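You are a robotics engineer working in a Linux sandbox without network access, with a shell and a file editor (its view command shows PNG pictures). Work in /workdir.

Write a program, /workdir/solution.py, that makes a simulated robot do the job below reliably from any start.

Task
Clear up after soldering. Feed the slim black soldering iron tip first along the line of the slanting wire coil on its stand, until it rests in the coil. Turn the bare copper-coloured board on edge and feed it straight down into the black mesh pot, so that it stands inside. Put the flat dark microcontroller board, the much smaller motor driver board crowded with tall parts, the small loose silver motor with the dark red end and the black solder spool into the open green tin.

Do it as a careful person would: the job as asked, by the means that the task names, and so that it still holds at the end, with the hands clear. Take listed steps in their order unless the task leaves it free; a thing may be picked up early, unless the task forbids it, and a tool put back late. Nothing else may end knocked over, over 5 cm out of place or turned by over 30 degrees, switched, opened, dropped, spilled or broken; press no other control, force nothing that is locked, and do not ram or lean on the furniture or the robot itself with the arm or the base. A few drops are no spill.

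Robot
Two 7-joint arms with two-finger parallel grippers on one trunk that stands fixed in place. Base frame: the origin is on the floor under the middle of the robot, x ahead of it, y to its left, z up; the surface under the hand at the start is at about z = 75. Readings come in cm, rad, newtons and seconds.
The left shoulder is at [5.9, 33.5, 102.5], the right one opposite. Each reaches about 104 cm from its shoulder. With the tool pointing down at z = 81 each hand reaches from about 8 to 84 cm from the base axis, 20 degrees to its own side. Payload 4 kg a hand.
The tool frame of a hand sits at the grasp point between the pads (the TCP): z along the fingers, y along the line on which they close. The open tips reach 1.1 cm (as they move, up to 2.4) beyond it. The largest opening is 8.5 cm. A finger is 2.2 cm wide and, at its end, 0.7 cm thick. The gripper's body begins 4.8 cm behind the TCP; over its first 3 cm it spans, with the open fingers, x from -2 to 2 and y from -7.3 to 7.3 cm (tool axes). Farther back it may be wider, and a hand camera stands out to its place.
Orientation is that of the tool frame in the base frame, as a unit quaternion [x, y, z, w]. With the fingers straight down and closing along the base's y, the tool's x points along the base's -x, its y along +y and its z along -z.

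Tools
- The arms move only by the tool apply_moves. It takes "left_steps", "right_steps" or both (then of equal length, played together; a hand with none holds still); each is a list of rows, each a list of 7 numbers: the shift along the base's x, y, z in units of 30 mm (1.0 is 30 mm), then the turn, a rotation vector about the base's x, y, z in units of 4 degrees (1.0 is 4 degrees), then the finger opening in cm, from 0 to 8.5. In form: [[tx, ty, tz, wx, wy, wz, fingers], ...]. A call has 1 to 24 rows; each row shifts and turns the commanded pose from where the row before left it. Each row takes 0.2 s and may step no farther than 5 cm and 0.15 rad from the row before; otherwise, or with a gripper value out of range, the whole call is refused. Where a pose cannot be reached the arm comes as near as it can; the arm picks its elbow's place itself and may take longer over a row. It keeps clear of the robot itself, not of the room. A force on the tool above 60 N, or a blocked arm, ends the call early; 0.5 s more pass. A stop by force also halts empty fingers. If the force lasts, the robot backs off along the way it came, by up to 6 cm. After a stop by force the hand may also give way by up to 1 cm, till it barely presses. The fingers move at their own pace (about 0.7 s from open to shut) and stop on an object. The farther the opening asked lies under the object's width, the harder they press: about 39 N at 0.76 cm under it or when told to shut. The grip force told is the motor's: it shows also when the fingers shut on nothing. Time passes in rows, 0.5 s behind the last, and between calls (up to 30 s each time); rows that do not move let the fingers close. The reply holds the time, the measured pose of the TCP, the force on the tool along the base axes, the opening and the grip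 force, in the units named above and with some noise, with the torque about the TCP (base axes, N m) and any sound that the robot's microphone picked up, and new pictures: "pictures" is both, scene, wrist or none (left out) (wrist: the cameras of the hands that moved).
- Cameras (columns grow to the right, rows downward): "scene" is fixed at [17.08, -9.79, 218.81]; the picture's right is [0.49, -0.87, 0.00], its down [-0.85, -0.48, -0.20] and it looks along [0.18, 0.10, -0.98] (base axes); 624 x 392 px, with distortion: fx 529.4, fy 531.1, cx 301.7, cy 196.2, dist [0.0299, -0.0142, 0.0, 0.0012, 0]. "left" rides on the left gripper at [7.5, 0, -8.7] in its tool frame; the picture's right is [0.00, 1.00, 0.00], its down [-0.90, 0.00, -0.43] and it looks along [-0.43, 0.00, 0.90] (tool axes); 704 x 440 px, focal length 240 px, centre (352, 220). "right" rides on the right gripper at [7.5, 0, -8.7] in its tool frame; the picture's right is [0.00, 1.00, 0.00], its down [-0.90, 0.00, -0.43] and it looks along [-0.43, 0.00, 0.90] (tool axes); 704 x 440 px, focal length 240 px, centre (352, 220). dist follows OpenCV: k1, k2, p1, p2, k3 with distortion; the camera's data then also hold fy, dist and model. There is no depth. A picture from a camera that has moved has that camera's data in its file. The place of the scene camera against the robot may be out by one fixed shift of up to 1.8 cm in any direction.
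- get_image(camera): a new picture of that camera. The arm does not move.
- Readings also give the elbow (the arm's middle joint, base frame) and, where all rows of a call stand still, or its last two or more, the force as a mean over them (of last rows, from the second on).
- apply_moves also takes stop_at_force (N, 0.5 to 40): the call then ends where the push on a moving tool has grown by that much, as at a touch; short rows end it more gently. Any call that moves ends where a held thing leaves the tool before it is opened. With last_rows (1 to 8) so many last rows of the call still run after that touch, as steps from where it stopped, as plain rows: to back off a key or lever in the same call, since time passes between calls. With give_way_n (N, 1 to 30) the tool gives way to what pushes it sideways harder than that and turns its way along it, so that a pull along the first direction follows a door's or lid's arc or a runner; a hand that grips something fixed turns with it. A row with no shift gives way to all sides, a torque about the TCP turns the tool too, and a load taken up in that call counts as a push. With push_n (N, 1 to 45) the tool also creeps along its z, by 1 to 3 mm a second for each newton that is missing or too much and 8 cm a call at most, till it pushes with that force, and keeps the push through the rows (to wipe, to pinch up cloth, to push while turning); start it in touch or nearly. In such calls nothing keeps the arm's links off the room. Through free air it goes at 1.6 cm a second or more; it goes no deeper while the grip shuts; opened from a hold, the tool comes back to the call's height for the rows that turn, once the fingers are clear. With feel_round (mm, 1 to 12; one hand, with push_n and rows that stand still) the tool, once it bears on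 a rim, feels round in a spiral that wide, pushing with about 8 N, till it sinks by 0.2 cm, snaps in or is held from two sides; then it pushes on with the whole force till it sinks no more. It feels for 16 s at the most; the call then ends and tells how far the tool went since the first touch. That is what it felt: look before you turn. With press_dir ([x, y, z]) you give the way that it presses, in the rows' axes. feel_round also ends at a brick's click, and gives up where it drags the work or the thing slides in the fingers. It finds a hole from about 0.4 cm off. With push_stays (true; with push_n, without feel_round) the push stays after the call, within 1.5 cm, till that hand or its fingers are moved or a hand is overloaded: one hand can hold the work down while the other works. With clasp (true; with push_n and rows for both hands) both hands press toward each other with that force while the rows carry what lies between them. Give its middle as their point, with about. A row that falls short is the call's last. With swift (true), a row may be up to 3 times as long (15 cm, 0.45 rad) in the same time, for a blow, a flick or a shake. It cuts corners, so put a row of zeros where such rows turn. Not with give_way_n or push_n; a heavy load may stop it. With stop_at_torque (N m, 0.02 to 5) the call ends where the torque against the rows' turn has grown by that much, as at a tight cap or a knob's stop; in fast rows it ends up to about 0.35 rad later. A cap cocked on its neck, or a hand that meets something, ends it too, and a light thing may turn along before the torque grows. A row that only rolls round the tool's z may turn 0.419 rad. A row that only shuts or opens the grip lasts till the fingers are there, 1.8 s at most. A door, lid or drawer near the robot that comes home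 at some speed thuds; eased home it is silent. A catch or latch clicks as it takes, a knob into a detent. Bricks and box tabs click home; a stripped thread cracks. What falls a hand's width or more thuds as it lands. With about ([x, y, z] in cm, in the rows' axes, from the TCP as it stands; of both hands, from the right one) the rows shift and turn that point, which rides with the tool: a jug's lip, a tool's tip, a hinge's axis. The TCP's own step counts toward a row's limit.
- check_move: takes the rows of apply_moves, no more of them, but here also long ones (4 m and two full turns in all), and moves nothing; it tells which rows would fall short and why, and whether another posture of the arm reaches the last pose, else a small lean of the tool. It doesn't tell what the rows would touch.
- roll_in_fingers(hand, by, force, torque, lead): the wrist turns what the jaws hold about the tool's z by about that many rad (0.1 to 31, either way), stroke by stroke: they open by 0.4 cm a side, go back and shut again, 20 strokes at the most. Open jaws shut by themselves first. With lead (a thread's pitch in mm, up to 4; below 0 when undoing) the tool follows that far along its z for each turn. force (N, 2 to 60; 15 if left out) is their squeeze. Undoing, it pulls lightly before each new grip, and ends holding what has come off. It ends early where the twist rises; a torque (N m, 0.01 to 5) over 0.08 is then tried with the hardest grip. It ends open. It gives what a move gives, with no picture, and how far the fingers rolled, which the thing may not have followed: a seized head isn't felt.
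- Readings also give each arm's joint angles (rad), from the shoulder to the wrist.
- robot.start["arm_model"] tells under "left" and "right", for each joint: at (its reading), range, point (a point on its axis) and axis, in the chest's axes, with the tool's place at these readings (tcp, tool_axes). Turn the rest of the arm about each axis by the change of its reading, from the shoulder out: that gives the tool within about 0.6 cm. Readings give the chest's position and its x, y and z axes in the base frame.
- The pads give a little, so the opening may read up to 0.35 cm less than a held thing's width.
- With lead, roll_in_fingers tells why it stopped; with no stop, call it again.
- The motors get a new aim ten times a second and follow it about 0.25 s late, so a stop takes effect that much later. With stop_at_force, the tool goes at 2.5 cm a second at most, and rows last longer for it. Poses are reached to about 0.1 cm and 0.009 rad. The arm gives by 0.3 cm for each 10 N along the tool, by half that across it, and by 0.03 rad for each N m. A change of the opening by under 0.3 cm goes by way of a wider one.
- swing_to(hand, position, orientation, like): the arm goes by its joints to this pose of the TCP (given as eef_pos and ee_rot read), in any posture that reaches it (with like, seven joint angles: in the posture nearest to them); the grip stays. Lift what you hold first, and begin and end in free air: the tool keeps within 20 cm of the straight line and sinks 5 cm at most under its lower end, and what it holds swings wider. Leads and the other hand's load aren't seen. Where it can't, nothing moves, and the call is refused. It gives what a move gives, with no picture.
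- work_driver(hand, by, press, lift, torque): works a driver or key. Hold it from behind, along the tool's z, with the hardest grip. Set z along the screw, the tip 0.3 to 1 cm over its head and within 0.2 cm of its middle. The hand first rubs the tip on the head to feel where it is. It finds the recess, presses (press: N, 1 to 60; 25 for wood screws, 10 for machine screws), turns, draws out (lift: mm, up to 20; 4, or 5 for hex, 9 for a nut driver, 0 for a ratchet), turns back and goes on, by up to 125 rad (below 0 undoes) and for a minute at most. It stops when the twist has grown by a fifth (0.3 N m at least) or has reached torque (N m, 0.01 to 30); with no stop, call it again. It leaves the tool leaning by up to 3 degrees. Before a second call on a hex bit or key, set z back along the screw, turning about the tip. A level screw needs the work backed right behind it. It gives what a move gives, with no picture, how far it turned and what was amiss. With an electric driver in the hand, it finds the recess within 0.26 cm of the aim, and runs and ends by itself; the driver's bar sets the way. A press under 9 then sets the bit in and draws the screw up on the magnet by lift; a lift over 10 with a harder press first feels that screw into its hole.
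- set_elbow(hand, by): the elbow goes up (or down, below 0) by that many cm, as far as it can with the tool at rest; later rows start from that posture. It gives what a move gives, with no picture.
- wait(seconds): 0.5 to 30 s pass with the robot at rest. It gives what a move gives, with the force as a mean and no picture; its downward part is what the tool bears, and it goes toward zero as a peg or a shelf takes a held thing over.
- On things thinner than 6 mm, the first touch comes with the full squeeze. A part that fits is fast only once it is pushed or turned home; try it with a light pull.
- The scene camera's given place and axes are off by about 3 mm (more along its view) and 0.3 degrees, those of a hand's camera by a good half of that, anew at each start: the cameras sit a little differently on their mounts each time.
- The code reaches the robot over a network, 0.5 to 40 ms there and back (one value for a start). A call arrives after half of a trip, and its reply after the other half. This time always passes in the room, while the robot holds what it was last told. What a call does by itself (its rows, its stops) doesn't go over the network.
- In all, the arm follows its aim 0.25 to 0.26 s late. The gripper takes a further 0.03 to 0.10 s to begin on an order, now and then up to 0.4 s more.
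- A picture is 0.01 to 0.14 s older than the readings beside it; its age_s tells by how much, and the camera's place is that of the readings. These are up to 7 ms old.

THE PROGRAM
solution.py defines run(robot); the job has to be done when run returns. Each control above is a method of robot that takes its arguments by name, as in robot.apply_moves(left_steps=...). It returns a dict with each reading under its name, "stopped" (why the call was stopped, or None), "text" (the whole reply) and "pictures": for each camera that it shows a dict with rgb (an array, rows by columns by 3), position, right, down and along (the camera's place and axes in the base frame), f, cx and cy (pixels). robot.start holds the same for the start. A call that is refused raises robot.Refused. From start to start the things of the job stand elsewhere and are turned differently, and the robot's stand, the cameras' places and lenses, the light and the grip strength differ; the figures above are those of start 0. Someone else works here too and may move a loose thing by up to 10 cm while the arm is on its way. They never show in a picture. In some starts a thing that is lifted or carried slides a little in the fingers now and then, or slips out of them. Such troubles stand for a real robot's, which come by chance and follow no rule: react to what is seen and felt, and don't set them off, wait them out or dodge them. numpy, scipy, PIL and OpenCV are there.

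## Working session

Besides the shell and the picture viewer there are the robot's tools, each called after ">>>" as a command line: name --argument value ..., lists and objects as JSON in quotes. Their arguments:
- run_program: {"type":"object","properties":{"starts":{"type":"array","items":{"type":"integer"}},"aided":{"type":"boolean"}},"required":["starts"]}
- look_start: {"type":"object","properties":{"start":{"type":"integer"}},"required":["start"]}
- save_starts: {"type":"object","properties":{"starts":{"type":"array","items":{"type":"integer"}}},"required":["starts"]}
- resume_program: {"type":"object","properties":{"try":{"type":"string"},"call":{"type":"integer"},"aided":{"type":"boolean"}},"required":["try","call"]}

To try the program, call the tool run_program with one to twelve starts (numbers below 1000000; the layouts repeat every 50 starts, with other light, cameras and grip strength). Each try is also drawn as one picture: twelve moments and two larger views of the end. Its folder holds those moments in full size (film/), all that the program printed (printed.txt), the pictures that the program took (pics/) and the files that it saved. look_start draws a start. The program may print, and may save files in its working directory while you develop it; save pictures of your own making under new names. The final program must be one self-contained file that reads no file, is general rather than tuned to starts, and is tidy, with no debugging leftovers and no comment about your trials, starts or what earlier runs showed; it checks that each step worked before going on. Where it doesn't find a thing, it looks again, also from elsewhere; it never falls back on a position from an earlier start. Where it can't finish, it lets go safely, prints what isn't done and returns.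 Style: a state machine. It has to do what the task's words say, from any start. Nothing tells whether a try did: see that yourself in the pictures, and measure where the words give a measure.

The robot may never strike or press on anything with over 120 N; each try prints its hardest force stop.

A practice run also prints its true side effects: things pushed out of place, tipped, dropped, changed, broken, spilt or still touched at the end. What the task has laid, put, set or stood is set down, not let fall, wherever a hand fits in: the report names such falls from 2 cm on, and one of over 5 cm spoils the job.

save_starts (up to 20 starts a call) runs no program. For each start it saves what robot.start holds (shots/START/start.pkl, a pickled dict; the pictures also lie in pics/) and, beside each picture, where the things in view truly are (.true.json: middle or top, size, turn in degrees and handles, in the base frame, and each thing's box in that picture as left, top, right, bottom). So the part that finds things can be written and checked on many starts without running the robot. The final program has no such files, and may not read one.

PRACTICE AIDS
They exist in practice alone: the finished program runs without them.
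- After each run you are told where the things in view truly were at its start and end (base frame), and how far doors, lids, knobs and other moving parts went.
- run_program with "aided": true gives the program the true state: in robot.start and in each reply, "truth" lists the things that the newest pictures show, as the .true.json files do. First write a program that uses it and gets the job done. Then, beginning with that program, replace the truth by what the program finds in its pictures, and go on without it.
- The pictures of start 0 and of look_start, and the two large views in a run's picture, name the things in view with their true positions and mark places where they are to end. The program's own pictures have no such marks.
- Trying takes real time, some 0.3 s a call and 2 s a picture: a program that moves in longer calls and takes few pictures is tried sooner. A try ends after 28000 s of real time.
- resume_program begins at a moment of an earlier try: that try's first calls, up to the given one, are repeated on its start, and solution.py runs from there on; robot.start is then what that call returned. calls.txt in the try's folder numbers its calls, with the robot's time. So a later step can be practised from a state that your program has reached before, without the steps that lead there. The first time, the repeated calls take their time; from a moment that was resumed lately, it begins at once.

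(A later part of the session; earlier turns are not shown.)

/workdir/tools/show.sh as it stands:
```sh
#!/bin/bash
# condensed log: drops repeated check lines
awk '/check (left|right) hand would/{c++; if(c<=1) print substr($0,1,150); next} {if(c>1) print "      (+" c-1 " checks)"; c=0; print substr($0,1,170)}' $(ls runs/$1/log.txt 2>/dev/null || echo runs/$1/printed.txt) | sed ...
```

>>> run_program --starts '[211,251,253,255,259,263,266,270,274,281]' --aided true

```text
start 211: the program ran to its end; ended at 546 s after 402 calls; force stops 0; side effects: none; picture: runs/049_start211/film.png
truly, at the start (base frame, cm): cordless soldering iron middle [48.8, -8.8, 75.6], turned -90.0 degrees; iron stand coil top [67.0, -6.0, 76.2], turned -90.0 degrees; copper perfboard middle [66.4, -30.5, 75.1], turned -63.0 degrees; pen pot top [70.1, -41.7, 75.4], turned 159.0 degrees; microcontroller board middle [50.2, 3.4, 75.7], turned 62.0 degrees; battery tin top [55.0, 28.4, 75.4], turned 103.0 degrees; motor driver board middle [62.5, -16.1, 76.4], turned -61.0 degrees; small brushed motor middle [57.6, 44.0, 76.2], turned 155.0 degrees; solder spool middle [76.9, 24.5, 76.7], turned 70.0 degrees; battery tin middle [55.0, 28.4, 77.5], turned 103.0 degrees; iron stand middle [67.0, -8.0, 78.2], turned -90.0 degrees; anticlockwise propeller middle [73.9, 58.5, 98.0], turned -90.0 degrees
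truly, at the end (base frame, cm): cordless soldering iron middle [67.2, -9.0, 81.1], turned 18.0 degrees; iron stand coil top [67.1, -5.3, 76.2], turned -89.0 degrees; copper perfboard middle [70.1, -43.5, 78.6], turned -180.0 degrees; pen pot top [70.1, -41.7, 75.4], turned 160.0 degrees; microcontroller board middle [55.5, 24.7, 76.1], turned 13.0 degrees; battery tin top [55.0, 28.4, 75.4], turned 103.0 degrees; motor driver board middle [59.0, 30.4, 76.8], turned -76.0 degrees; small brushed motor middle [50.9, 30.7, 76.5], turned -77.0 degrees; solder spool middle [54.3, 34.0, 77.1], turned 166.0 degrees; battery tin middle [55.0, 28.4, 77.5], turned 103.0 degrees; pen pot middle [70.1, -41.7, 79.9], turned 160.0 degrees
truly, parts that move: front right motor turns from 0 (shut) to 360 (open) degrees: -0 at the start, -0 to -0 on the way, -0 at the end; front left motor turns from 0 (shut) to 360 (open) degrees: 0 at the start, 0 to 0 on the way, 0 at the end; transmitter power switch slides from 0 (shut) to 8 (open) mm: 0 at the start, 0 to 0 on the way, 0 at the end; roll trim slider slides from -8 (shut) to 8 (open) mm: -0 at the start, -0 to -0 on the way, -0 at the end; pitch stick turns from 0 (shut) to 24 (open) degrees: 0 at the start, 0 to 0 on the way, 0 at the end; sprung minus contact slides from 0 (shut) to 5 (open) mm: -0 at the start, -0 to -0 on the way, -0 at the end; kitchen scale tare button slides from 0 (shut) to 2 (open) mm: -0 at the start, -0 to -0 on the way, -0 at the end; roll gimbal turns from 0 (shut) to 24 (open) degrees: -0 at the start, -0 to -0 on the way, -0 at the end
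setbacks {'iron': 1, 'board': 1} done 6 cpu 52

start 251: the program ran to its end; ended at 450 s after 338 calls; force stops 0; side effects: none; picture: runs/049_start251/film.png
truly, at the start (base frame, cm): cordless soldering iron middle [48.8, -8.8, 75.6], turned -90.0 degrees; iron stand coil top [67.0, -6.0, 76.2], turned -90.0 degrees; copper perfboard middle [55.6, -17.6, 75.1], turned 149.0 degrees; pen pot top [56.5, -51.2, 75.4], turned 82.0 degrees; microcontroller board middle [47.9, 20.7, 75.7], turned 171.0 degrees; battery tin top [64.9, 14.1, 75.4], turned 86.0 degrees; motor driver board middle [63.2, 1.5, 76.4], turned 173.0 degrees; small brushed motor middle [54.8, 35.1, 76.2], turned -60.0 degrees; solder spool middle [48.2, 28.9, 76.7], turned 39.0 degrees; battery tin middle [64.9, 14.1, 77.5], turned 86.0 degrees; iron stand middle [67.0, -8.0, 78.2], turned -90.0 degrees; anticlockwise propeller middle [73.9, 58.5, 98.0], turned -90.0 degrees; front left motor middle [73.9, 58.5, 94.8], turned to 0.0 degrees (shut 0.0, open 360.0); pen pot middle [56.5, -51.2, 79.9], turned 82.0 degrees
truly, at the end (base frame, cm): cordless soldering iron middle [67.0, -9.0, 81.1], turned 17.0 degrees; iron stand coil top [67.0, -5.3, 76.2], turned -90.0 degrees; copper perfboard middle [56.5, -51.2, 77.5], turned -173.0 degrees; pen pot top [56.5, -51.2, 75.4], turned 82.0 degrees; microcontroller board middle [64.6, 9.9, 76.1], turned 176.0 degrees; battery tin top [64.9, 14.1, 75.4], turned 86.0 degrees; motor driver board middle [61.9, 16.2, 76.8], turned 161.0 degrees; small brushed motor middle [68.9, 15.6, 76.5], turned -94.0 degrees; solder spool middle [65.4, 19.3, 77.1], turned -56.0 degrees; pen pot middle [56.5, -51.2, 79.9],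 turned 82.0 degrees; anticlockwise propeller middle [73.9, 58.5, 98.0], turned -90.0 degrees; front left motor middle [73.9, 58.5, 94.8], turned to 0.0 degrees (shut 0.0, open 360.0)
truly, parts that move: front left motor turns from 0 (shut) to 360 (open) degrees: 0 at the start, 0 to 0 on the way, 0 at the end; front right motor turns from 0 (shut) to 360 (open) degrees: -0 at the start, -0 to -0 on the way, -0 at the end; transmitter power switch slides from 0 (shut) to 8 (open) mm: 0 at the start, 0 to 0 on the way, 0 at the end; roll trim slider slides from -8 (shut) to 8 (open) mm: -0 at the start, -0 to -0 on the way, -0 at the end; pitch stick turns from 0 (shut) to 24 (open) degrees: 0 at the start, 0 to 0 on the way, 0 at the end; sprung minus contact slides from 0 (shut) to 5 (open) mm: -0 at the start, -0 to -0 on the way, -0 at the end; kitchen scale tare button slides from 0 (shut) to 2 (open) mm: -0 at the start, -0 to -0 on the way, -0 at the end; iron power switch slides from 0 (shut) to 6 (open) mm: 0 at the start, 0 to 0 on the way, 0 at the end
setbacks {'board': 9, 'driver': 1} done 5 cpu 48

start 253: the program ran to its end; ended at 491 s after 373 calls; force stops 0; side effects: none; picture: runs/049_start253/film.png
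truly, at the start (base frame, cm): cordless soldering iron middle [43.8, -3.8, 75.6], turned -90.0 degrees; iron stand coil top [62.0, -1.0, 76.2], turned -90.0 degrees; copper perfboard middle [60.7, -15.5, 75.1], turned -29.0 degrees; pen pot top [57.4, -51.8, 75.4], turned -91.0 degrees; microcontroller board middle [50.9, 10.8, 75.7], turned -136.0 degrees; battery tin top [50.4, 26.8, 75.4], turned -22.0 degrees; motor driver board middle [69.1, 20.5, 76.4], turned -77.0 degrees; small brushed motor middle [44.5, 53.4, 76.2], turned 104.0 degrees; solder spool middle [42.4, 46.3, 76.7], turned -88.0 degrees; battery tin middle [50.4, 26.8, 77.5], turned -22.0 degrees; iron stand middle [62.0, -3.0, 78.2], turned -90.0 degrees; data cable middle [72.6, -11.2, 75.3]; anticlockwise propeller middle [68.9, 63.5, 98.0], turned -90.0 degrees; front left motor middle [68.9, 63.5, 94.8], turned to 0.0 degrees (shut 0.0, open 360.0); usb plug middle [77.3, -6.2, 75.4], turned 17.0 degrees; clockwise propeller middle [89.1, 38.4, 98.0], turned -90.0 degrees
truly, at the end (base frame, cm): cordless soldering iron middle [61.9, -4.0, 81.1], turned 16.0 degrees; iron stand coil top [61.9, -0.2, 76.2], turned -91.0 degrees; copper perfboard middle [57.4, -53.5, 78.6], turned 180.0 degrees; pen pot top [57.4, -51.8, 75.4], turned -91.0 degrees; microcontroller board middle [53.9, 25.1, 76.1], turned -112.0 degrees; battery tin top [50.4, 26.8, 75.4], turned -22.0 degrees; motor driver board middle [51.3, 31.2, 76.8], turned -20.0 degrees; small brushed motor middle [46.9, 23.9, 76.5], turned 159.0 degrees; solder spool middle [45.4, 28.6, 77.1], turned -116.0 degrees; pen pot middle [57.4, -51.8, 79.9], turned -91.0 degrees; battery tin middle [50.4, 26.8, 77.5], turned -22.0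 degrees
truly, parts that move: front left motor turns from 0 (shut) to 360 (open) degrees: 0 at the start, 0 to 0 on the way, 0 at the end; transmitter power switch slides from 0 (shut) to 8 (open) mm: 0 at the start, 0 to 0 on the way, 0 at the end; roll trim slider slides from -8 (shut) to 8 (open) mm: -0 at the start, -0 to -0 on the way, -0 at the end; yaw trim slider slides from -8 (shut) to 8 (open) mm: -0 at the start, -0 to -0 on the way, -0 at the end; pitch stick turns from 0 (shut) to 24 (open) degrees: 0 at the start, 0 to 0 on the way, 0 at the end; kitchen scale tare button slides from 0 (shut) to 2 (open) mm: -0 at the start, -0 to -0 on the way, -0 at the end; sprung minus contact slides from 0 (shut) to 5 (open) mm: -0 at the start, -0 to -0 on the way, -0 at the end; test button slides from 0 (shut) to 3 (open) mm: -0 at the start, -0 to -0 on the way, -0 at the end
setbacks {'iron': 1} done 6 cpu 45

start 255: the program ran to its end; ended at 547 s after 377 calls; force stops 0; side effects: none; picture: runs/049_start255/film.png
truly, at the start (base frame, cm): cordless soldering iron middle [43.8, -8.8, 75.6], turned -90.0 degrees; iron stand coil top [62.0, -6.0, 76.2], turned -90.0 degrees; copper perfboard middle [43.5, -37.1, 75.1], turned -178.0 degrees; pen pot top [51.7, -27.7, 75.4], turned -87.0 degrees; microcontroller board middle [43.7, -2.7, 75.7], turned 57.0 degrees; battery tin top [55.9, 18.0, 75.4], turned 165.0 degrees; motor driver board middle [55.5, 0.6, 76.4], turned -29.0 degrees; small brushed motor middle [47.0, 39.8, 76.2], turned 64.0 degrees; solder spool middle [53.8, 36.9, 76.7], turned -91.0 degrees; pen pot middle [51.7, -27.7, 79.9], turned -87.0 degrees; battery tin middle [55.9, 18.0, 77.5], turned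 165.0 degrees; iron stand middle [62.0, -8.0, 78.2], turned -90.0 degrees
truly, at the end (base frame, cm): cordless soldering iron middle [62.0, -8.7, 81.1], turned 18.0 degrees; iron stand coil top [61.9, -5.0, 76.2], turned -89.0 degrees; copper perfboard middle [51.7, -29.5, 78.6], turned -180.0 degrees; pen pot top [51.7, -27.7, 75.4], turned -87.0 degrees; microcontroller board middle [59.7, 17.1, 76.1], turned 75.0 degrees; battery tin top [55.9, 18.0, 75.4], turned 165.0 degrees; motor driver board middle [54.2, 14.1, 76.8], turned 170.0 degrees; small brushed motor middle [54.0, 22.1, 76.5], turned 165.0 degrees; solder spool middle [50.4, 19.1, 77.1], turned -115.0 degrees; pen pot middle [51.7, -27.7, 79.9], turned -87.0 degrees; battery tin middle [55.9, 18.0, 77.5], turned 165.0 degrees; iron power switch middle [61.2, -10.8, 83.2], slid to 0.0 (shut 0.0, open 0.6)
truly, parts that move: transmitter power switch slides from 0 (shut) to 8 (open) mm: 0 at the start, 0 to 0 on the way, 0 at the end; front left motor turns from 0 (shut) to 360 (open) degrees: 0 at the start, 0 to 0 on the way, 0 at the end; pitch stick turns from 0 (shut) to 24 (open) degrees: 0 at the start, 0 to 0 on the way, 0 at the end; roll gimbal turns from 0 (shut) to 24 (open) degrees: -0 at the start, -0 to -0 on the way, -0 at the end; kitchen scale tare button slides from 0 (shut) to 2 (open) mm: -0 at the start, -0 to -0 on the way, -0 at the end; sprung minus contact slides from 0 (shut) to 5 (open) mm: -0 at the start, -0 to -0 on the way, -0 at the end; roll trim slider slides from -8 (shut) to 8 (open) mm: -0 at the start, -0 to -0 on the way, -0 at the end; iron power switch slides from 0 (shut) to 6 (open) mm: 0 at the start, 0 to 0 on the way, 0 at the end
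setbacks {'board': 2} done 6 cpu 48

start 259: the program ran to its end; ended at 481 s after 352 calls; force stops 0; side effects: none; picture: runs/049_start259/film.png
truly, at the start (base frame, cm): cordless soldering iron middle [48.8, -8.8, 75.6], turned -90.0 degrees; iron stand coil top [67.0, -6.0, 76.2], turned -90.0 degrees; copper perfboard middle [52.3, -37.5, 75.1], turned -150.0 degrees; pen pot top [61.3, -20.0, 75.4], turned -141.0 degrees; microcontroller board middle [50.3, 3.5, 75.7], turned 102.0 degrees; battery tin top [62.4, 19.3, 75.4], turned -14.0 degrees; motor driver board middle [59.6, 1.7, 76.4], turned -92.0 degrees; small brushed motor middle [54.4, 43.9, 76.2], turned 10.0 degrees; solder spool middle [77.4, 24.7, 76.7], turned 17.0 degrees; pen pot middle [61.3, -20.0, 79.9], turned -141.0 degrees; iron stand middle [67.0, -8.0, 78.2], turned -90.0 degrees; battery tin middle [62.4, 19.3, 77.5], turned -14.0 degrees
truly, at the end (base frame, cm): cordless soldering iron middle [66.9, -8.9, 81.1], turned 16.0 degrees; iron stand coil top [66.9, -5.2, 76.2], turned -90.0 degrees; copper perfboard middle [61.3, -21.7, 78.6], turned -179.0 degrees; pen pot top [61.3, -20.0, 75.4], turned -141.0 degrees; microcontroller board middle [66.4, 17.8, 76.1], turned 76.0 degrees; battery tin top [62.4, 19.3, 75.4], turned -14.0 degrees; motor driver board middle [62.6, 23.1, 76.8], turned 157.0 degrees; small brushed motor middle [58.8, 16.5, 76.5], turned 166.0 degrees; solder spool middle [59.1, 20.3, 77.1], turned -119.0 degrees; pen pot middle [61.3, -20.0, 79.9], turned -141.0 degrees; battery tin middle [62.4, 19.3, 77.5], turned -14.0 degrees
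truly, parts that move: transmitter power switch slides from 0 (shut) to 8 (open) mm: 0 at the start, 0 to 0 on the way, 0 at the end; front right motor turns from 0 (shut) to 360 (open) degrees: -0 at the start, -0 to -0 on the way, -0 at the end; front left motor turns from 0 (shut) to 360 (open) degrees: 0 at the start, 0 to 0 on the way, 0 at the end; roll trim slider slides from -8 (shut) to 8 (open) mm: -0 at the start, -0 to -0 on the way, -0 at the end; pitch stick turns from 0 (shut) to 24 (open) degrees: 0 at the start, 0 to 0 on the way, 0 at the end; sprung minus contact slides from 0 (shut) to 5 (open) mm: -0 at the start, -0 to -0 on the way, -0 at the end; kitchen scale tare button slides from 0 (shut) to 2 (open) mm: -0 at the start, -0 to -0 on the way, -0 at the end; iron power switch slides from 0 (shut) to 6 (open) mm: 0 at the start, 0 to 0 on the way, 0 at the end
setbacks {} done 6 cpu 42

start 263: the program ran to its end; ended at 414 s after 295 calls; force stops 0; side effects: none; picture: runs/049_start263/film.png
truly, at the start (base frame, cm): cordless soldering iron middle [43.8, -8.8, 75.6], turned -90.0 degrees; iron stand coil top [62.0, -6.0, 76.2], turned -90.0 degrees; copper perfboard middle [51.8, -20.9, 75.1], turned 153.0 degrees; microcontroller board middle [58.1, 1.8, 75.7], turned -138.0 degrees; battery tin top [55.0, 22.0, 75.4], turned -90.0 degrees; motor driver board middle [43.7, 21.2, 76.4], turned -164.0 degrees; small brushed motor middle [52.4, 54.0, 76.2], turned 47.0 degrees; solder spool middle [45.1, 47.5, 76.7], turned -56.0 degrees; battery tin middle [55.0, 22.0, 77.5], turned -90.0 degrees; iron stand middle [62.0, -8.0, 78.2], turned -90.0 degrees; anticlockwise propeller middle [68.9, 58.5,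 98.0], turned -90.0 degrees; front left motor middle [68.9, 58.5, 94.8], turned to 0.0 degrees (shut 0.0, open 360.0); clockwise propeller middle [89.1, 33.4, 98.0], turned -90.0 degrees; pen pot middle [59.6, -36.5, 79.9], turned -13.0 degrees; front right motor middle [89.1, 33.4, 94.8], turned to -0.0 degrees (shut 0.0, open 360.0)
truly, at the end (base frame, cm): cordless soldering iron middle [61.8, -8.9, 81.1], turned 17.0 degrees; iron stand coil top [61.8, -5.1, 76.2], turned -90.0 degrees; copper perfboard middle [59.5, -38.3, 78.6], turned -178.0 degrees; pen pot top [59.6, -36.5, 75.4], turned -13.0 degrees; microcontroller board middle [55.1, 18.2, 76.1], turned -180.0 degrees; battery tin top [55.0, 22.0, 75.4], turned -90.0 degrees; motor driver board middle [51.5, 23.7, 76.8], turned -173.0 degrees; small brushed motor middle [58.2, 23.8, 76.5], turned 135.0 degrees; solder spool middle [55.1, 27.5, 77.1], turned -145.0 degrees; pen pot middle [59.6, -36.5, 79.9], turned -13.0 degrees; anticlockwise propeller middle [68.9, 58.5, 98.0], turned -90.0 degrees; front left motor middle [68.9, 58.5, 94.8], turned to 0.0 degrees (shut 0.0, open 360.0); battery tin middle [55.0, 22.0, 77.5], turned -90.0 degrees; iron power switch middle [61.0, -11.0, 83.2], slid to 0.0 (shut 0.0, open 0.6)
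truly, parts that move: front left motor turns from 0 (shut) to 360 (open) degrees: 0 at the start, 0 to 0 on the way, 0 at the end; front right motor turns from 0 (shut) to 360 (open) degrees: -0 at the start, -0 to -0 on the way, -0 at the end; pitch stick turns from 0 (shut) to 24 (open) degrees: 0 at the start, 0 to 0 on the way, 0 at the end; transmitter power switch slides from 0 (shut) to 8 (open) mm: 0 at the start, 0 to 0 on the way, 0 at the end; roll gimbal turns from 0 (shut) to 24 (open) degrees: -0 at the start, -0 to -0 on the way, -0 at the end; kitchen scale tare button slides from 0 (shut) to 2 (open) mm: -0 at the start, -0 to -0 on the way, -0 at the end; sprung minus contact slides from 0 (shut) to 5 (open) mm: -0 at the start, -0 to -0 on the way, -0 at the end; roll trim slider slides from -8 (shut) to 8 (open) mm: -0 at the start, -0 to -0 on the way, -0 at the end
setbacks {} done 6 cpu 42

start 266: the program ran to its end; ended at 426 s after 307 calls; force stops 0; side effects: none; picture: runs/049_start266/film.png
truly, at the start (base frame, cm): cordless soldering iron middle [38.8, -3.8, 75.6], turned -90.0 degrees; iron stand coil top [57.0, -1.0, 76.2], turned -90.0 degrees; copper perfboard middle [39.6, -13.2, 75.1], turned 167.0 degrees; pen pot top [47.0, -24.4, 75.4], turned -124.0 degrees; microcontroller board middle [45.6, 9.2, 75.7], turned -118.0 degrees; battery tin top [43.1, 26.3, 75.4], turned -44.0 degrees; motor driver board middle [57.3, 8.3, 76.4], turned -5.0 degrees; small brushed motor middle [57.2, 24.1, 76.2], turned -127.0 degrees; solder spool middle [55.0, 44.7, 76.7], turned 68.0 degrees; battery tin middle [43.1, 26.3, 77.5], turned -44.0 degrees; pen pot middle [47.0, -24.4, 79.9], turned -124.0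 degrees; iron stand middle [57.0, -3.0, 78.2], turned -90.0 degrees; anticlockwise propeller middle [63.9, 63.5, 98.0], turned -90.0 degrees; clockwise propeller middle [84.1, 38.4, 98.0], turned -90.0 degrees; front left motor middle [63.9, 63.5, 94.8], turned to 0.0 degrees (shut 0.0, open 360.0); data cable middle [67.6, -11.2, 75.3]
truly, at the end (base frame, cm): cordless soldering iron middle [57.2, -3.8, 81.1], turned 17.0 degrees; iron stand coil top [57.2, 0.0, 76.2], turned -90.0 degrees; copper perfboard middle [47.0, -26.2, 78.6], turned -179.0 degrees; pen pot top [47.0, -24.4, 75.4], turned -124.0 degrees; microcontroller board middle [45.8, 23.5, 76.1], turned -135.0 degrees; battery tin top [43.1, 26.3, 75.4], turned -44.0 degrees; motor driver board middle [45.5, 29.7, 76.8], turned 132.0 degrees; small brushed motor middle [39.5, 24.0, 76.5], turned -44.0 degrees; solder spool middle [39.5, 29.9, 77.1], turned 22.0 degrees; pen pot middle [47.0, -24.4, 79.9], turned -124.0 degrees; battery tin middle [43.1, 26.3, 77.5], turned -44.0 degrees; earphone splitter middle [66.6, 37.4, 75.3], turned 165.0 degrees; bench brush middle [70.0, -41.0, 76.4], turned -80.0 degrees
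truly, parts that move: front left motor turns from 0 (shut) to 360 (open) degrees: 0 at the start, 0 to 0 on the way, 0 at the end; transmitter power switch slides from 0 (shut) to 8 (open) mm: 0 at the start, 0 to 0 on the way, 0 at the end; pitch stick turns from 0 (shut) to 24 (open) degrees: 0 at the start, 0 to 0 on the way, 0 at the end; throttle stick turns from -24 (shut) to 24 (open) degrees: -24 at the start, -24 to -24 on the way, -24 at the end; front right motor turns from 0 (shut) to 360 (open) degrees: -0 at the start, -0 to -0 on the way, -0 at the end; yaw trim slider slides from -8 (shut) to 8 (open) mm: -0 at the start, -0 to -0 on the way, -0 at the end; roll gimbal turns from 0 (shut) to 24 (open) degrees: -0 at the start, -0 to -0 on the way, -0 at the end; right channel knob turns from 0 (shut) to 270 (open) degrees: 0 at the start, 0 to 0 on the way, 0 at the end
setbacks {} done 6 cpu 43

start 270: the program ran to its end; ended at 488 s after 370 calls; force stops 0; side effects: none; picture: runs/049_start270/film.png
truly, at the start (base frame, cm): cordless soldering iron middle [48.8, -13.8, 75.6], turned -90.0 degrees; iron stand coil top [67.0, -11.0, 76.2], turned -90.0 degrees; copper perfboard middle [65.3, -41.7, 75.1], turned 125.0 degrees; pen pot top [61.6, -52.4, 75.4], turned 5.0 degrees; microcontroller board middle [48.8, -5.0, 75.7], turned -9.0 degrees; battery tin top [57.0, 14.6, 75.4], turned -4.0 degrees; motor driver board middle [60.0, -6.0, 76.4], turned 60.0 degrees; small brushed motor middle [65.6, 31.9, 76.2], turned 79.0 degrees; solder spool middle [59.5, 39.7, 76.7], turned 105.0 degrees; iron stand middle [67.0, -13.0, 78.2], turned -90.0 degrees; battery tin middle [57.0, 14.6, 77.5], turned -4.0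 degrees; pen pot middle [61.6, -52.4, 79.9], turned 5.0 degrees; data cable middle [77.6, -21.2, 75.3]
truly, at the end (base frame, cm): cordless soldering iron middle [67.0, -14.0, 81.1], turned 16.0 degrees; iron stand coil top [67.0, -10.2, 76.2], turned -90.0 degrees; copper perfboard middle [61.8, -54.1, 78.7], turned 180.0 degrees; pen pot top [61.6, -52.4, 75.4], turned 5.0 degrees; microcontroller board middle [61.3, 14.6, 76.1], turned 86.0 degrees; battery tin top [57.0, 14.6, 75.4], turned -4.0 degrees; motor driver board middle [56.0, 10.6, 76.8], turned -2.0 degrees; small brushed motor middle [54.6, 18.5, 76.5], turned -4.0 degrees; solder spool middle [51.7, 15.0, 77.1], turned -171.0 degrees; pen pot middle [61.6, -52.4, 79.9], turned 5.0 degrees; anticlockwise propeller middle [73.9, 53.5, 98.0], turned -90.0 degrees; front left motor middle [73.9, 53.5, 94.8], turned to 0.0 degrees (shut 0.0, open 360.0); iron power switch middle [66.2, -16.0, 83.3], slid to 0.0 (shut 0.0, open 0.6); battery tin middle [57.0, 14.6, 77.5], turned -4.0 degrees
truly, parts that move: front left motor turns from 0 (shut) to 360 (open) degrees: 0 at the start, 0 to 0 on the way, 0 at the end; transmitter power switch slides from 0 (shut) to 8 (open) mm: 0 at the start, 0 to 0 on the way, 0 at the end; roll trim slider slides from -8 (shut) to 8 (open) mm: -0 at the start, -0 to -0 on the way, -0 at the end; pitch stick turns from 0 (shut) to 24 (open) degrees: 0 at the start, 0 to 0 on the way, 0 at the end; sprung minus contact slides from 0 (shut) to 5 (open) mm: -0 at the start, -0 to -0 on the way, -0 at the end; iron power switch slides from 0 (shut) to 6 (open) mm: 0 at the start, 0 to 0 on the way, 0 at the end; roll gimbal turns from 0 (shut) to 24 (open) degrees: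 -0 at the start, -0 to -0 on the way, -0 at the end; kitchen scale tare button slides from 0 (shut) to 2 (open) mm: -0 at the start, -0 to -0 on the way, -0 at the end
setbacks {'controller': 1} done 6 cpu 49

start 274: the program ran to its end; ended at 481 s after 349 calls; force stops 0; side effects: none; picture: runs/049_start274/film.png
truly, at the start (base frame, cm): cordless soldering iron middle [43.8, -3.8, 75.6], turned -90.0 degrees; iron stand coil top [62.0, -1.0, 76.2], turned -90.0 degrees; copper perfboard middle [62.0, -14.9, 75.1], turned 48.0 degrees; pen pot top [46.0, -18.7, 75.4], turned 10.0 degrees; microcontroller board middle [44.1, 14.9, 75.7], turned 77.0 degrees; battery tin top [61.6, 22.4, 75.4], turned -9.0 degrees; motor driver board middle [48.7, 22.5, 76.4], turned -62.0 degrees; small brushed motor middle [43.1, 57.0, 76.2], turned -88.0 degrees; solder spool middle [43.2, 47.7, 76.7], turned 164.0 degrees; pen pot middle [46.0, -18.7, 79.9], turned 10.0 degrees; iron stand middle [62.0, -3.0, 78.2], turned -90.0 degrees; data cable middle [72.6, -11.2, 75.3]; anticlockwise propeller middle [68.9, 63.5, 98.0], turned -90.0 degrees; front left motor middle [68.9, 63.5, 94.8], turned to 0.0 degrees (shut 0.0, open 360.0); usb plug middle [77.3, -6.2, 75.4], turned 17.0 degrees; battery tin middle [61.6, 22.4, 77.5], turned -9.0 degrees
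truly, at the end (base frame, cm): cordless soldering iron middle [62.0, -3.7, 81.1], turned 16.0 degrees; iron stand coil top [62.0, 0.0, 76.2], turned -89.0 degrees; copper perfboard middle [46.0, -20.4, 78.6], turned 1.0 degrees; pen pot top [46.0, -18.7, 75.4], turned 10.0 degrees; microcontroller board middle [65.9, 21.9, 76.1], turned 80.0 degrees; battery tin top [61.6, 22.4, 75.4], turned -9.0 degrees; motor driver board middle [60.1, 18.5, 76.8], turned -11.0 degrees; small brushed motor middle [59.6, 26.4, 76.5], turned -9.0 degrees; solder spool middle [56.3, 23.2, 77.1], turned 150.0 degrees; pen pot middle [46.0, -18.7, 79.9], turned 10.0 degrees; battery tin middle [61.6, 22.4, 77.5], turned -9.0 degrees
truly, parts that move: front left motor turns from 0 (shut) to 360 (open) degrees: 0 at the start, 0 to 0 on the way, 0 at the end; pitch stick turns from 0 (shut) to 24 (open) degrees: 0 at the start, 0 to 0 on the way, 0 at the end; front right motor turns from 0 (shut) to 360 (open) degrees: -0 at the start, -0 to -0 on the way, -0 at the end; transmitter power switch slides from 0 (shut) to 8 (open) mm: 0 at the start, 0 to 0 on the way, 0 at the end; roll trim slider slides from -8 (shut) to 8 (open) mm: -0 at the start, -0 to -0 on the way, -0 at the end; kitchen scale tare button slides from 0 (shut) to 2 (open) mm: -0 at the start, -0 to -0 on the way, -0 at the end; sprung minus contact slides from 0 (shut) to 5 (open) mm: -0 at the start, -0 to -0 on the way, -0 at the end; test button slides from 0 (shut) to 3 (open) mm: -0 at the start, -0 to -0 on the way, -0 at the end
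setbacks {} done 6 cpu 46

start 281: the program ran to its end; ended at 495 s after 341 calls; force stops 0; side effects: none; picture: runs/049_start281/film.png
truly, at the start (base frame, cm): cordless soldering iron middle [43.8, -3.8, 75.6], turned -90.0 degrees; iron stand coil top [62.0, -1.0, 76.2], turned -90.0 degrees; copper perfboard middle [44.3, -36.7, 75.1], turned -157.0 degrees; pen pot top [56.1, -42.7, 75.4], turned 125.0 degrees; microcontroller board middle [47.1, 4.6, 75.7], turned 116.0 degrees; battery tin top [46.4, 26.0, 75.4], turned 180.0 degrees; motor driver board middle [58.3, 7.6, 76.4], turned 88.0 degrees; small brushed motor middle [51.9, 55.1, 76.2], turned -140.0 degrees; solder spool middle [56.2, 49.1, 76.7], turned -156.0 degrees; battery tin middle [46.4, 26.0, 77.5], turned 180.0 degrees; iron stand middle [62.0, -3.0, 78.2], turned -90.0 degrees; pen pot middle [56.1, -42.7, 79.9], turned 125.0 degrees; data cable middle [72.6, -11.2, 75.3]; usb plug middle [77.3, -6.2, 75.4], turned 17.0 degrees; anticlockwise propeller middle [68.9, 63.5, 98.0], turned -90.0 degrees; bench brush middle [75.0, -41.0, 76.4], turned -80.0 degrees
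truly, at the end (base frame, cm): cordless soldering iron middle [62.1, -4.2, 81.1], turned 17.0 degrees; iron stand coil top [62.1, -0.4, 76.2], turned -89.0 degrees; copper perfboard middle [56.1, -44.4, 78.6], turned -180.0 degrees; pen pot top [56.1, -42.7, 75.4], turned 125.0 degrees; microcontroller board middle [42.7, 26.4, 76.1], turned 90.0 degrees; battery tin top [46.4, 26.0, 75.4], turned 180.0 degrees; motor driver board middle [47.2, 22.1, 76.8], turned -8.0 degrees; small brushed motor middle [48.7, 29.9, 76.5], turned 0.0 degrees; solder spool middle [51.8, 26.3, 77.1], turned -74.0 degrees; pen pot middle [56.1, -42.7, 79.9], turned 125.0 degrees; battery tin middle [46.4, 26.0, 77.5], turned 180.0 degrees; anticlockwise propeller middle [68.9, 63.5, 98.0], turned -90.0 degrees; front left motor middle [68.9, 63.5, 94.8], turned to 0.0 degrees (shut 0.0, open 360.0)
truly, parts that move: front left motor turns from 0 (shut) to 360 (open) degrees: 0 at the start, 0 to 0 on the way, 0 at the end; transmitter power switch slides from 0 (shut) to 8 (open) mm: 0 at the start, 0 to 0 on the way, 0 at the end; front right motor turns from 0 (shut) to 360 (open) degrees: -0 at the start, -0 to -0 on the way, -0 at the end; roll trim slider slides from -8 (shut) to 8 (open) mm: -0 at the start, -0 to -0 on the way, -0 at the end; pitch stick turns from 0 (shut) to 24 (open) degrees: 0 at the start, 0 to 0 on the way, 0 at the end; kitchen scale tare button slides from 0 (shut) to 2 (open) mm: -0 at the start, -0 to -0 on the way, -0 at the end; sprung minus contact slides from 0 (shut) to 5 (open) mm: -0 at the start, -0 to -0 on the way, -0 at the end; roll gimbal turns from 0 (shut) to 24 (open) degrees: -0 at the start, -0 to -0 on the way, -0 at the end
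setbacks {'controller': 1} done 6 cpu 43
```

```bash
cd /workdir; ls runs | tail -12; tools/show.sh 049_start251 | cut -c1-200 | head -150
```

```text
048_start306
048_start318
049_start211
049_start251
049_start253
049_start255
049_start259
049_start263
049_start266
049_start270
049_start274
049_start281
[0] survey survey/None t=0.0 cpu=0
   [2] SWING clock: 6.6
left_eef_pos: [47.01, 34.0, 114.01]
left_ee_rot: [1.0, 0.0, 0.003, -0.001]
left_contact_f [-0.019, 0.227, 0.01, 1.297, -0.002, 1.613, 0.028]
   [4] SWING clock: 13.8
left_eef_pos: [47.01, 33.99, 114.01]
left_ee_rot: [1.0, -0.001, 0.002, -0.002]
left_cont [-0.044, 0.23, -0.012, 1.293, -0.003, 1.616, 0.031]
   survey tin#0 0.87 seen 1.00 [64.94 14.06 75.  ] 86 err [ 0.04 -0.04] -0.0
   survey pot#2 0.62 seen 1.00 [ 56.2 -51.   75. ] 0 err [-0.3  0.2] 0.4
   survey stand#3 0.70 seen 1.00 [66.92 -8.15 75.  ] -91 err [-0.08 -0.15] -1.1
   survey board#1 0.86 seen 1.00 [ 55.52 -17.66  75.  ] 149 err [-0.08 -0.06] -0.2
   survey iron#4 0.42 seen 1.00 [48.73 -8.86 75.  ] 0 err [-0.07 -0.06] 0.1
   survey motor#7 0.73 seen 1.00 [54.97 34.97 75.  ] -61 err [ 0.17 -0.13] -1.0
   survey spool#8 0.82 seen 1.00 [48.39 28.78 75.  ] -1 err [ 0.19 -0.12] -0.1
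   survey controller#5 0.42 seen 1.00 [48.02 20.57 75.  ] 171 err [ 0.12 -0.13] 0.4
   survey driver#6 0.46 seen 1.00 [63.29  1.25 75.  ] 173 err [ 0.09 -0.25] 0.4
   clutter 2421 spots 199
   mount right [ 0.02 -0.2  -0.22] [ 0.05 -0.06 -0.02]
   mount left [ 0.01  0.04 -0.09] [-0.23  0.05  0.02]
[100] take_iron iron/iron t=112.9 cpu=25
   [109] spot r2.5 v3 stand#3 0.91 seen 0.99 [67.1  -8.09 75.  ] -90 err [ 0.1  -0.09] 0.0
   [112] spot r2.5 v1 iron#4 0.65 seen 0.97 [48.84 -8.92 75.  ] -0 err [ 0.04 -0.12] -0.4
   [115] spot r2.5 v1 iron#4 0.67 seen 0.96 [48.81 -8.85 75.  ] 0 err [ 0.01 -0.05] 0.3
   [122] fingers left -0.10 w1.15 g41.8 F[-0.7, 0.2, 0.7] p[47.52 -8.93 77.72] z[ 0.18  0.01 -0.98] az-0
   [123] HELD iron off [ 0.02 -0.04  0.13] 0.0 w 1.15 z 79.0
[123] aim_iron iron/iron t=139.4 cpu=27
   [128] shift coil [-0.09  0.43] 0.8
[128] feed_iron iron/iron t=150.3 cpu=27
   TRUTH iron stand [67.0, -8.0, 78.2] -> [67.1, -7.3, 78.2] -90.0 0
   [130] 158.7 left STOP p[67.08, -10.35, 85.44] F[0.0, 0.3, 0.1] w1.15
   [132] 165.4 left STOP p[67.03, -8.07, 83.41] F[-0.4, -0.5, -0.2] w1.15
[132] leave_iron iron/iron t=165.4 cpu=27
   [133] fingers left 2.35 w2.35 g0.1 F[-0.3, -0.6, 0.3] p[66.97 -8.13 83.43] z[-0.01 -0.68 -0.74] az90
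   [137] spot r12 v1 stand#3 0.80 seen 0.97 [67.09 -7.29 75.  ] -90 err [0.09 0.01] 0.0
   [137] shift handle [-0.09 -0.13] 0.81
[137] take_board board/board t=174.7 cpu=27
   [141] spot r2.5 v1 board#1 0.99 seen 0.97 [ 55.48 -17.65  75.  ] 149 err [-0.12 -0.05] -0.3
   [144] spot r2.5 v1 board#1 0.98 seen 0.97 [ 55.6  -17.66  75.  ] 149 err [-0.   -0.06] -0.1
   [150] 192.2 left STOP p[55.4, -18.01, 77.21] F[-0.1, -0.8, 1.4] w5.74
   [152] fingers left 3.70 w4.96 g41.7 F[-1.1, 1.3, 6.2] p[ 55.43 -18.01  77.41] z[-0.17 -0.29 -0.94] az-121
   [153] HELD board off [ 0.   -0.01 -0.07] -0.0 w 4.9 z 78.5
[153] hand_over board/board t=196.2 cpu=28
   [161] fingers right 0.00 w0.15 g34.8 F[0.7, 0.0, 0.3] p[ 56.13 -21.5   84.46] z[-0.    0.77 -0.64] az-0
   [162] HELD board off [-0.07  0.01  0.01] -0.0 w 0.15 z 81.5
   [162] fingers left 6.40 w6.34 g0.0 F[0.2, 0.4, 0.0] p[ 56.03 -16.79  83.59] z[-0.   -0.86 -0.5 ] az-90
[163] feed_board board/board t=211.5 cpu=28
   [169] spot r2.5 v1 pot#2 0.62 seen 0.81 [ 56.62 -51.11  75.  ] 2 err [0.12 0.09] -0.1
   [173] HELD board off [-0.1  -0.14  9.12] 0 w 0.02 z 86.6
   [173] 229.0 right stopped in row 7 (right hand): the held thing left the tool; p[56.63, -51.32, 91.2] F[0.2, 0.0, -0.2] w0.02
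   SOUND 0.0001, -0.0001, 1.0]] heard: thud stopped in row 7 (right hand): the held thing left the 
board: the board left the fingers
[174] recover board/board t=230.2 cpu=29
[175] find_lost board/board t=232.1 cpu=29
   [184] spot r2.5 v3 pot#2 0.62 seen 0.99 [ 56.55 -51.17  75.  ] 3 err [0.05 0.03] 0.3
   [184] lean 55.23986025020595
[184] check_board board/board t=240.3 cpu=29
   [193] spot r2.5 v3 pot#2 0.62 seen 0.99 [ 56.53 -51.13  75.  ] 1 err [0.03 0.07] -0.4
   [193] lean 52.377187646523495
The board has slid down in the pot, out of the reach of the fingers.
[193] take_part controller/controller t=251.0 cpu=30
   [198] spot r2.5 v1 controller#5 0.56 seen 0.97 [47.86 20.61 75.  ] 170 err [-0.04 -0.09] -0.6
   [201] spot r2.5 v1 controller#5 0.51 seen 0.96 [47.75 20.65 75.  ] 171 err [-0.15 -0.05] -0.4
   [207] fingers left 4.30 w5.6 g41.7 F[0.7, 0.5, 0.3] p[47.74 20.29 77.09] z[ 0. -0. -1.] az-99
   [208] HELD controller off [-0.12 -0.04 -0.09] -0.2 w 5.6 z 79.0
[208] place_part controller/controller t=271.2 cpu=30
   [211] in_place tin True
   [216] 283.3 left STOP p[64.55, 9.45, 77.49] F[0.3, -0.4, 0.0] w5.6
   [217] fingers left 6.20 w6.22 g0.1 F[0.5, -0.5, 0.2] p[64.55  9.45 77.49] z[ 0. -0. -1.] az-94
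[218] check_part controller/controller t=287.2 cpu=31
   [221] spot r2.5 v1 tin#0 0.93 seen 0.95 [64.75 14.25 75.  ] 86 err [-0.15  0.15] 0.0
   [221] spot r3.5 v1 controller#5 0.62 seen 0.97 [64.53  9.9  75.4 ] 176 err [-0.07 -0.  ] 0.4
[221] take_part driver/driver t=288.5 cpu=32
   [224] spot r2.5 v1 driver#6 0.79 seen 0.97 [63.15  1.33 75.  ] 175 err [-0.05 -0.17] 1.7
   [227] spot r2.5 v1 driver#6 0.81 seen 0.97 [63.25  1.41 75.  ] 174 err [ 0.05 -0.09] 1.1
   [234] fingers left 3.00 w4.23 g41.9 F[-0.1, -1.2, 1.5] p[63.26  1.73 77.69] z[-0.02 -0.2  -0.98] az-95
   [235] HELD driver off [-0.07  0.    0.02] 0.0 w 4.23 z 79.1
[235] place_part driver/driver t=305.3 cpu=33
   [239] in_place tin True
   [240] HELD driver off [-3.64 -0.9   3.42] -0.2 w 0.02 z 79.5
   [240] 315.6 left stopped in row 5 (left hand): the held thing left the tool;  p[68.97, 14.73, 82.24] F[-1.6, 0.1, -0.5] w0.02
driver: the driver left the fingers
[241] recover driver/driver t=316.7 cpu=33
[242] find_lost driver/driver t=318.6 cpu=33
   [245] spot r2.5 v1 tin#0 0.92 seen 0.97 [65.01 14.04 75.  ] 86 err [ 0.11 -0.06] -0.1
   [251] spot r9 v2 driver#6 0.71 seen 0.99 [66.6  15.66 75.4 ] -93 err [ 0.1  -0.14] 3.0
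   [257] spot r3 v2 driver#6 0.69 seen 0.99 [66.58 15.82 75.4 ] -98 err [0.08 0.02] -2.0
[257] take_part driver/driver t=333.2 cpu=37
   [260] spot r2.5 v1 driver#6 0.67 seen 0.97 [66.63 15.62 75.4 ] -99 err [ 0.13 -0.18] -2.9
   [263] spot r2.5 v1 driver#6 0.68 seen 0.96 [66.62 15.79 75.4 ] -97 err [ 0.12 -0.01] -0.7
   TRUTH motor driver board [66.5, 15.8, 76.8] -> [66.2, 15.8, 76.8] -113.0 5
   [270] fingers left 1.00 w1.96 g35.0 F[-0.2, 0.2, 0.5] p[66.3  16.56 78.41] z[ 0.17 -0.02 -0.99] az83
   [271] HELD driver off [-0.08 -0.3  -0.1 ] 4.8 w 1.96 z 81.7
[271] place_part driver/driver t=353.5 cpu=39
   [274] in_place tin True
   [277] 364.8 left STOP p[62.67, 16.28, 78.41] F[-0.3, -0.6, -0.1] w1.9
   [278] fingers left 2.50 w2.47 g0.0 F[0.7, 0.2, -0.1] p[62.67 16.28 78.41] z[-0.01 -0.17 -0.99] az-4
[279] check_part driver/driver t=369.1 cpu=39
   [282] spot r2.5 v1 tin#0 0.91 seen 0.97 [65.04 14.01 75.  ] 86 err [ 0.14 -0.09] -0.1
   [282] spot r3.5 v1 driver#6 0.58 seen 0.97 [62.15 16.13 75.4 ] 153 err [ 0.25 -0.07] -8.1
[282] take_part motor/motor t=370.2 cpu=41
   [285] spot r2.5 v1 motor#7 0.72 seen 0.97 [54.89 35.03 75.  ] -60 err [ 0.09 -0.07] 0.3
   [288] spot r2.5 v1 motor#7 0.55 seen 0.95 [54.94 35.01 75.  ] -60 err [ 0.14 -0.09] -0.2
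   [293] fingers left 1.10 w2.35 g41.6 F[-0.3, -0.3, -1.0] p[54.91 35.08 77.64] z[ 0.  0. -1.] az30
   [294] HELD motor off [-0.17  0.02 -0.02] 1.0 w 2.35 z 79.0
[294] place_part motor/motor t=385.3 cpu=42
   [297] in_place tin True
   [301] 398.4 left STOP p[68.98, 15.28, 78.05] F[-0.2, -0.4, -0.1] w2.35
   TRUTH small brushed motor [68.9, 15.3, 76.6] -> [68.9, 15.6, 76.5] -94.0 22
   [302] fingers left 2.95 w2.92 g0.0 F[-0.1, 0.5, 0.3] p[68.98 15.29 78.05] z[ 0.01 -0.   -1.  ] az-4
[303] check_part motor/motor t=402.5 cpu=44
   [306] spot r2.5 v1 tin#0 0.90 seen 0.97 [64.88 14.09 75.  ] 86 err [-0.02 -0.01] 0.0
   [306] spot r3.5 v1 motor#7 0.79 seen 0.97 [69.06 15.49 75.4 ] -94 err [ 0.16 -0.11] -0.1
[306] take_part spool/spool t=403.8 cpu=44
   [309] spot r2.5 v1 spool#8 0.83 seen 0.97 [48.28 28.88 75.  ] 4 err [ 0.08 -0.02] -0.4
   [312] spot r2.5 v1 spool#8 0.69 seen 0.96 [48.25 28.86 75.  ] 4 err [ 0.05 -0.04] 0.3
   [318] fingers left 3.10 w4.3 g42.0 F[0.8, 0.7, 0.3] p[48.23 28.87 77.45] z[-0. -0. -1.] az1
   [319] HELD spool off [-0.07 -0.04  0.01] -0.1 w 4.3 z 78.9
[319] place_part spool/spool t=417.9 cpu=44
   [323] in_place tin True
   [325] 431.5 left STOP p[65.45, 19.27, 77.86] F[0.3, -0.1, 0.8] w4.3
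   [326] fingers left 4.90 w4.89 g0.0 F[0.5, -0.2, -0.2] p[65.45 19.27 77.86] z[ 0.  0. -1.] az-94
[327] check_part spool/spool t=435.6 cpu=45
   [330] spot r2.5 v1 tin#0 0.89 seen 0.93 [64.73 13.96 75.  ] 86 err [-0.17 -0.14] -0.1
   [330] spot r3.5 v1 spool#8 0.76 seen 0.97 [65.27 19.11 75.4 ] 7 err [-0.13 -0.19] -0.5
[330] review spool/spool t=436.5 cpu=45
   [333] spot r2.5 v1 tin#0 0.88 seen 0.91 [64.71 14.21 75.  ] 86 err [-0.19  0.11] 0.0
   [333] spot r3.5 v1 controller#5 0.54 seen 0.97 [64.5   9.88 75.4 ] 176 err [-0.1  -0.02] 0.1
   [333] spot r3.5 v1 driver#6 0.63 seen 0.97 [61.99 16.18 75.4 ] 160 err [ 0.09 -0.02] -0.6
   [333] spot r3.5 v1 motor#7 0.77 seen 0.97 [68.91 15.54 75.4 ] -95 err [ 0.01 -0.06] -0.7
   [333] spot r3.5 v1 spool#8 0.73 seen 0.97 [65.35 19.27 75.4 ] -0 err [-0.05 -0.03] -0.4
   [336] spot r12 v1 stand#3 0.81 seen 0.97 [67.04 -7.21 75.  ] -90 err [0.04 0.09] 0.0
   [336] shift handle [-0.05 -0.23] 0.75
[336] finish spool/spool t=445.0 cpu=48
Not done: board
END copper perfboard [56.5, -51.2, 77.5] -173.0 143
END cordless soldering iron [67.0, -9.0, 81.1] 17.0 38
```

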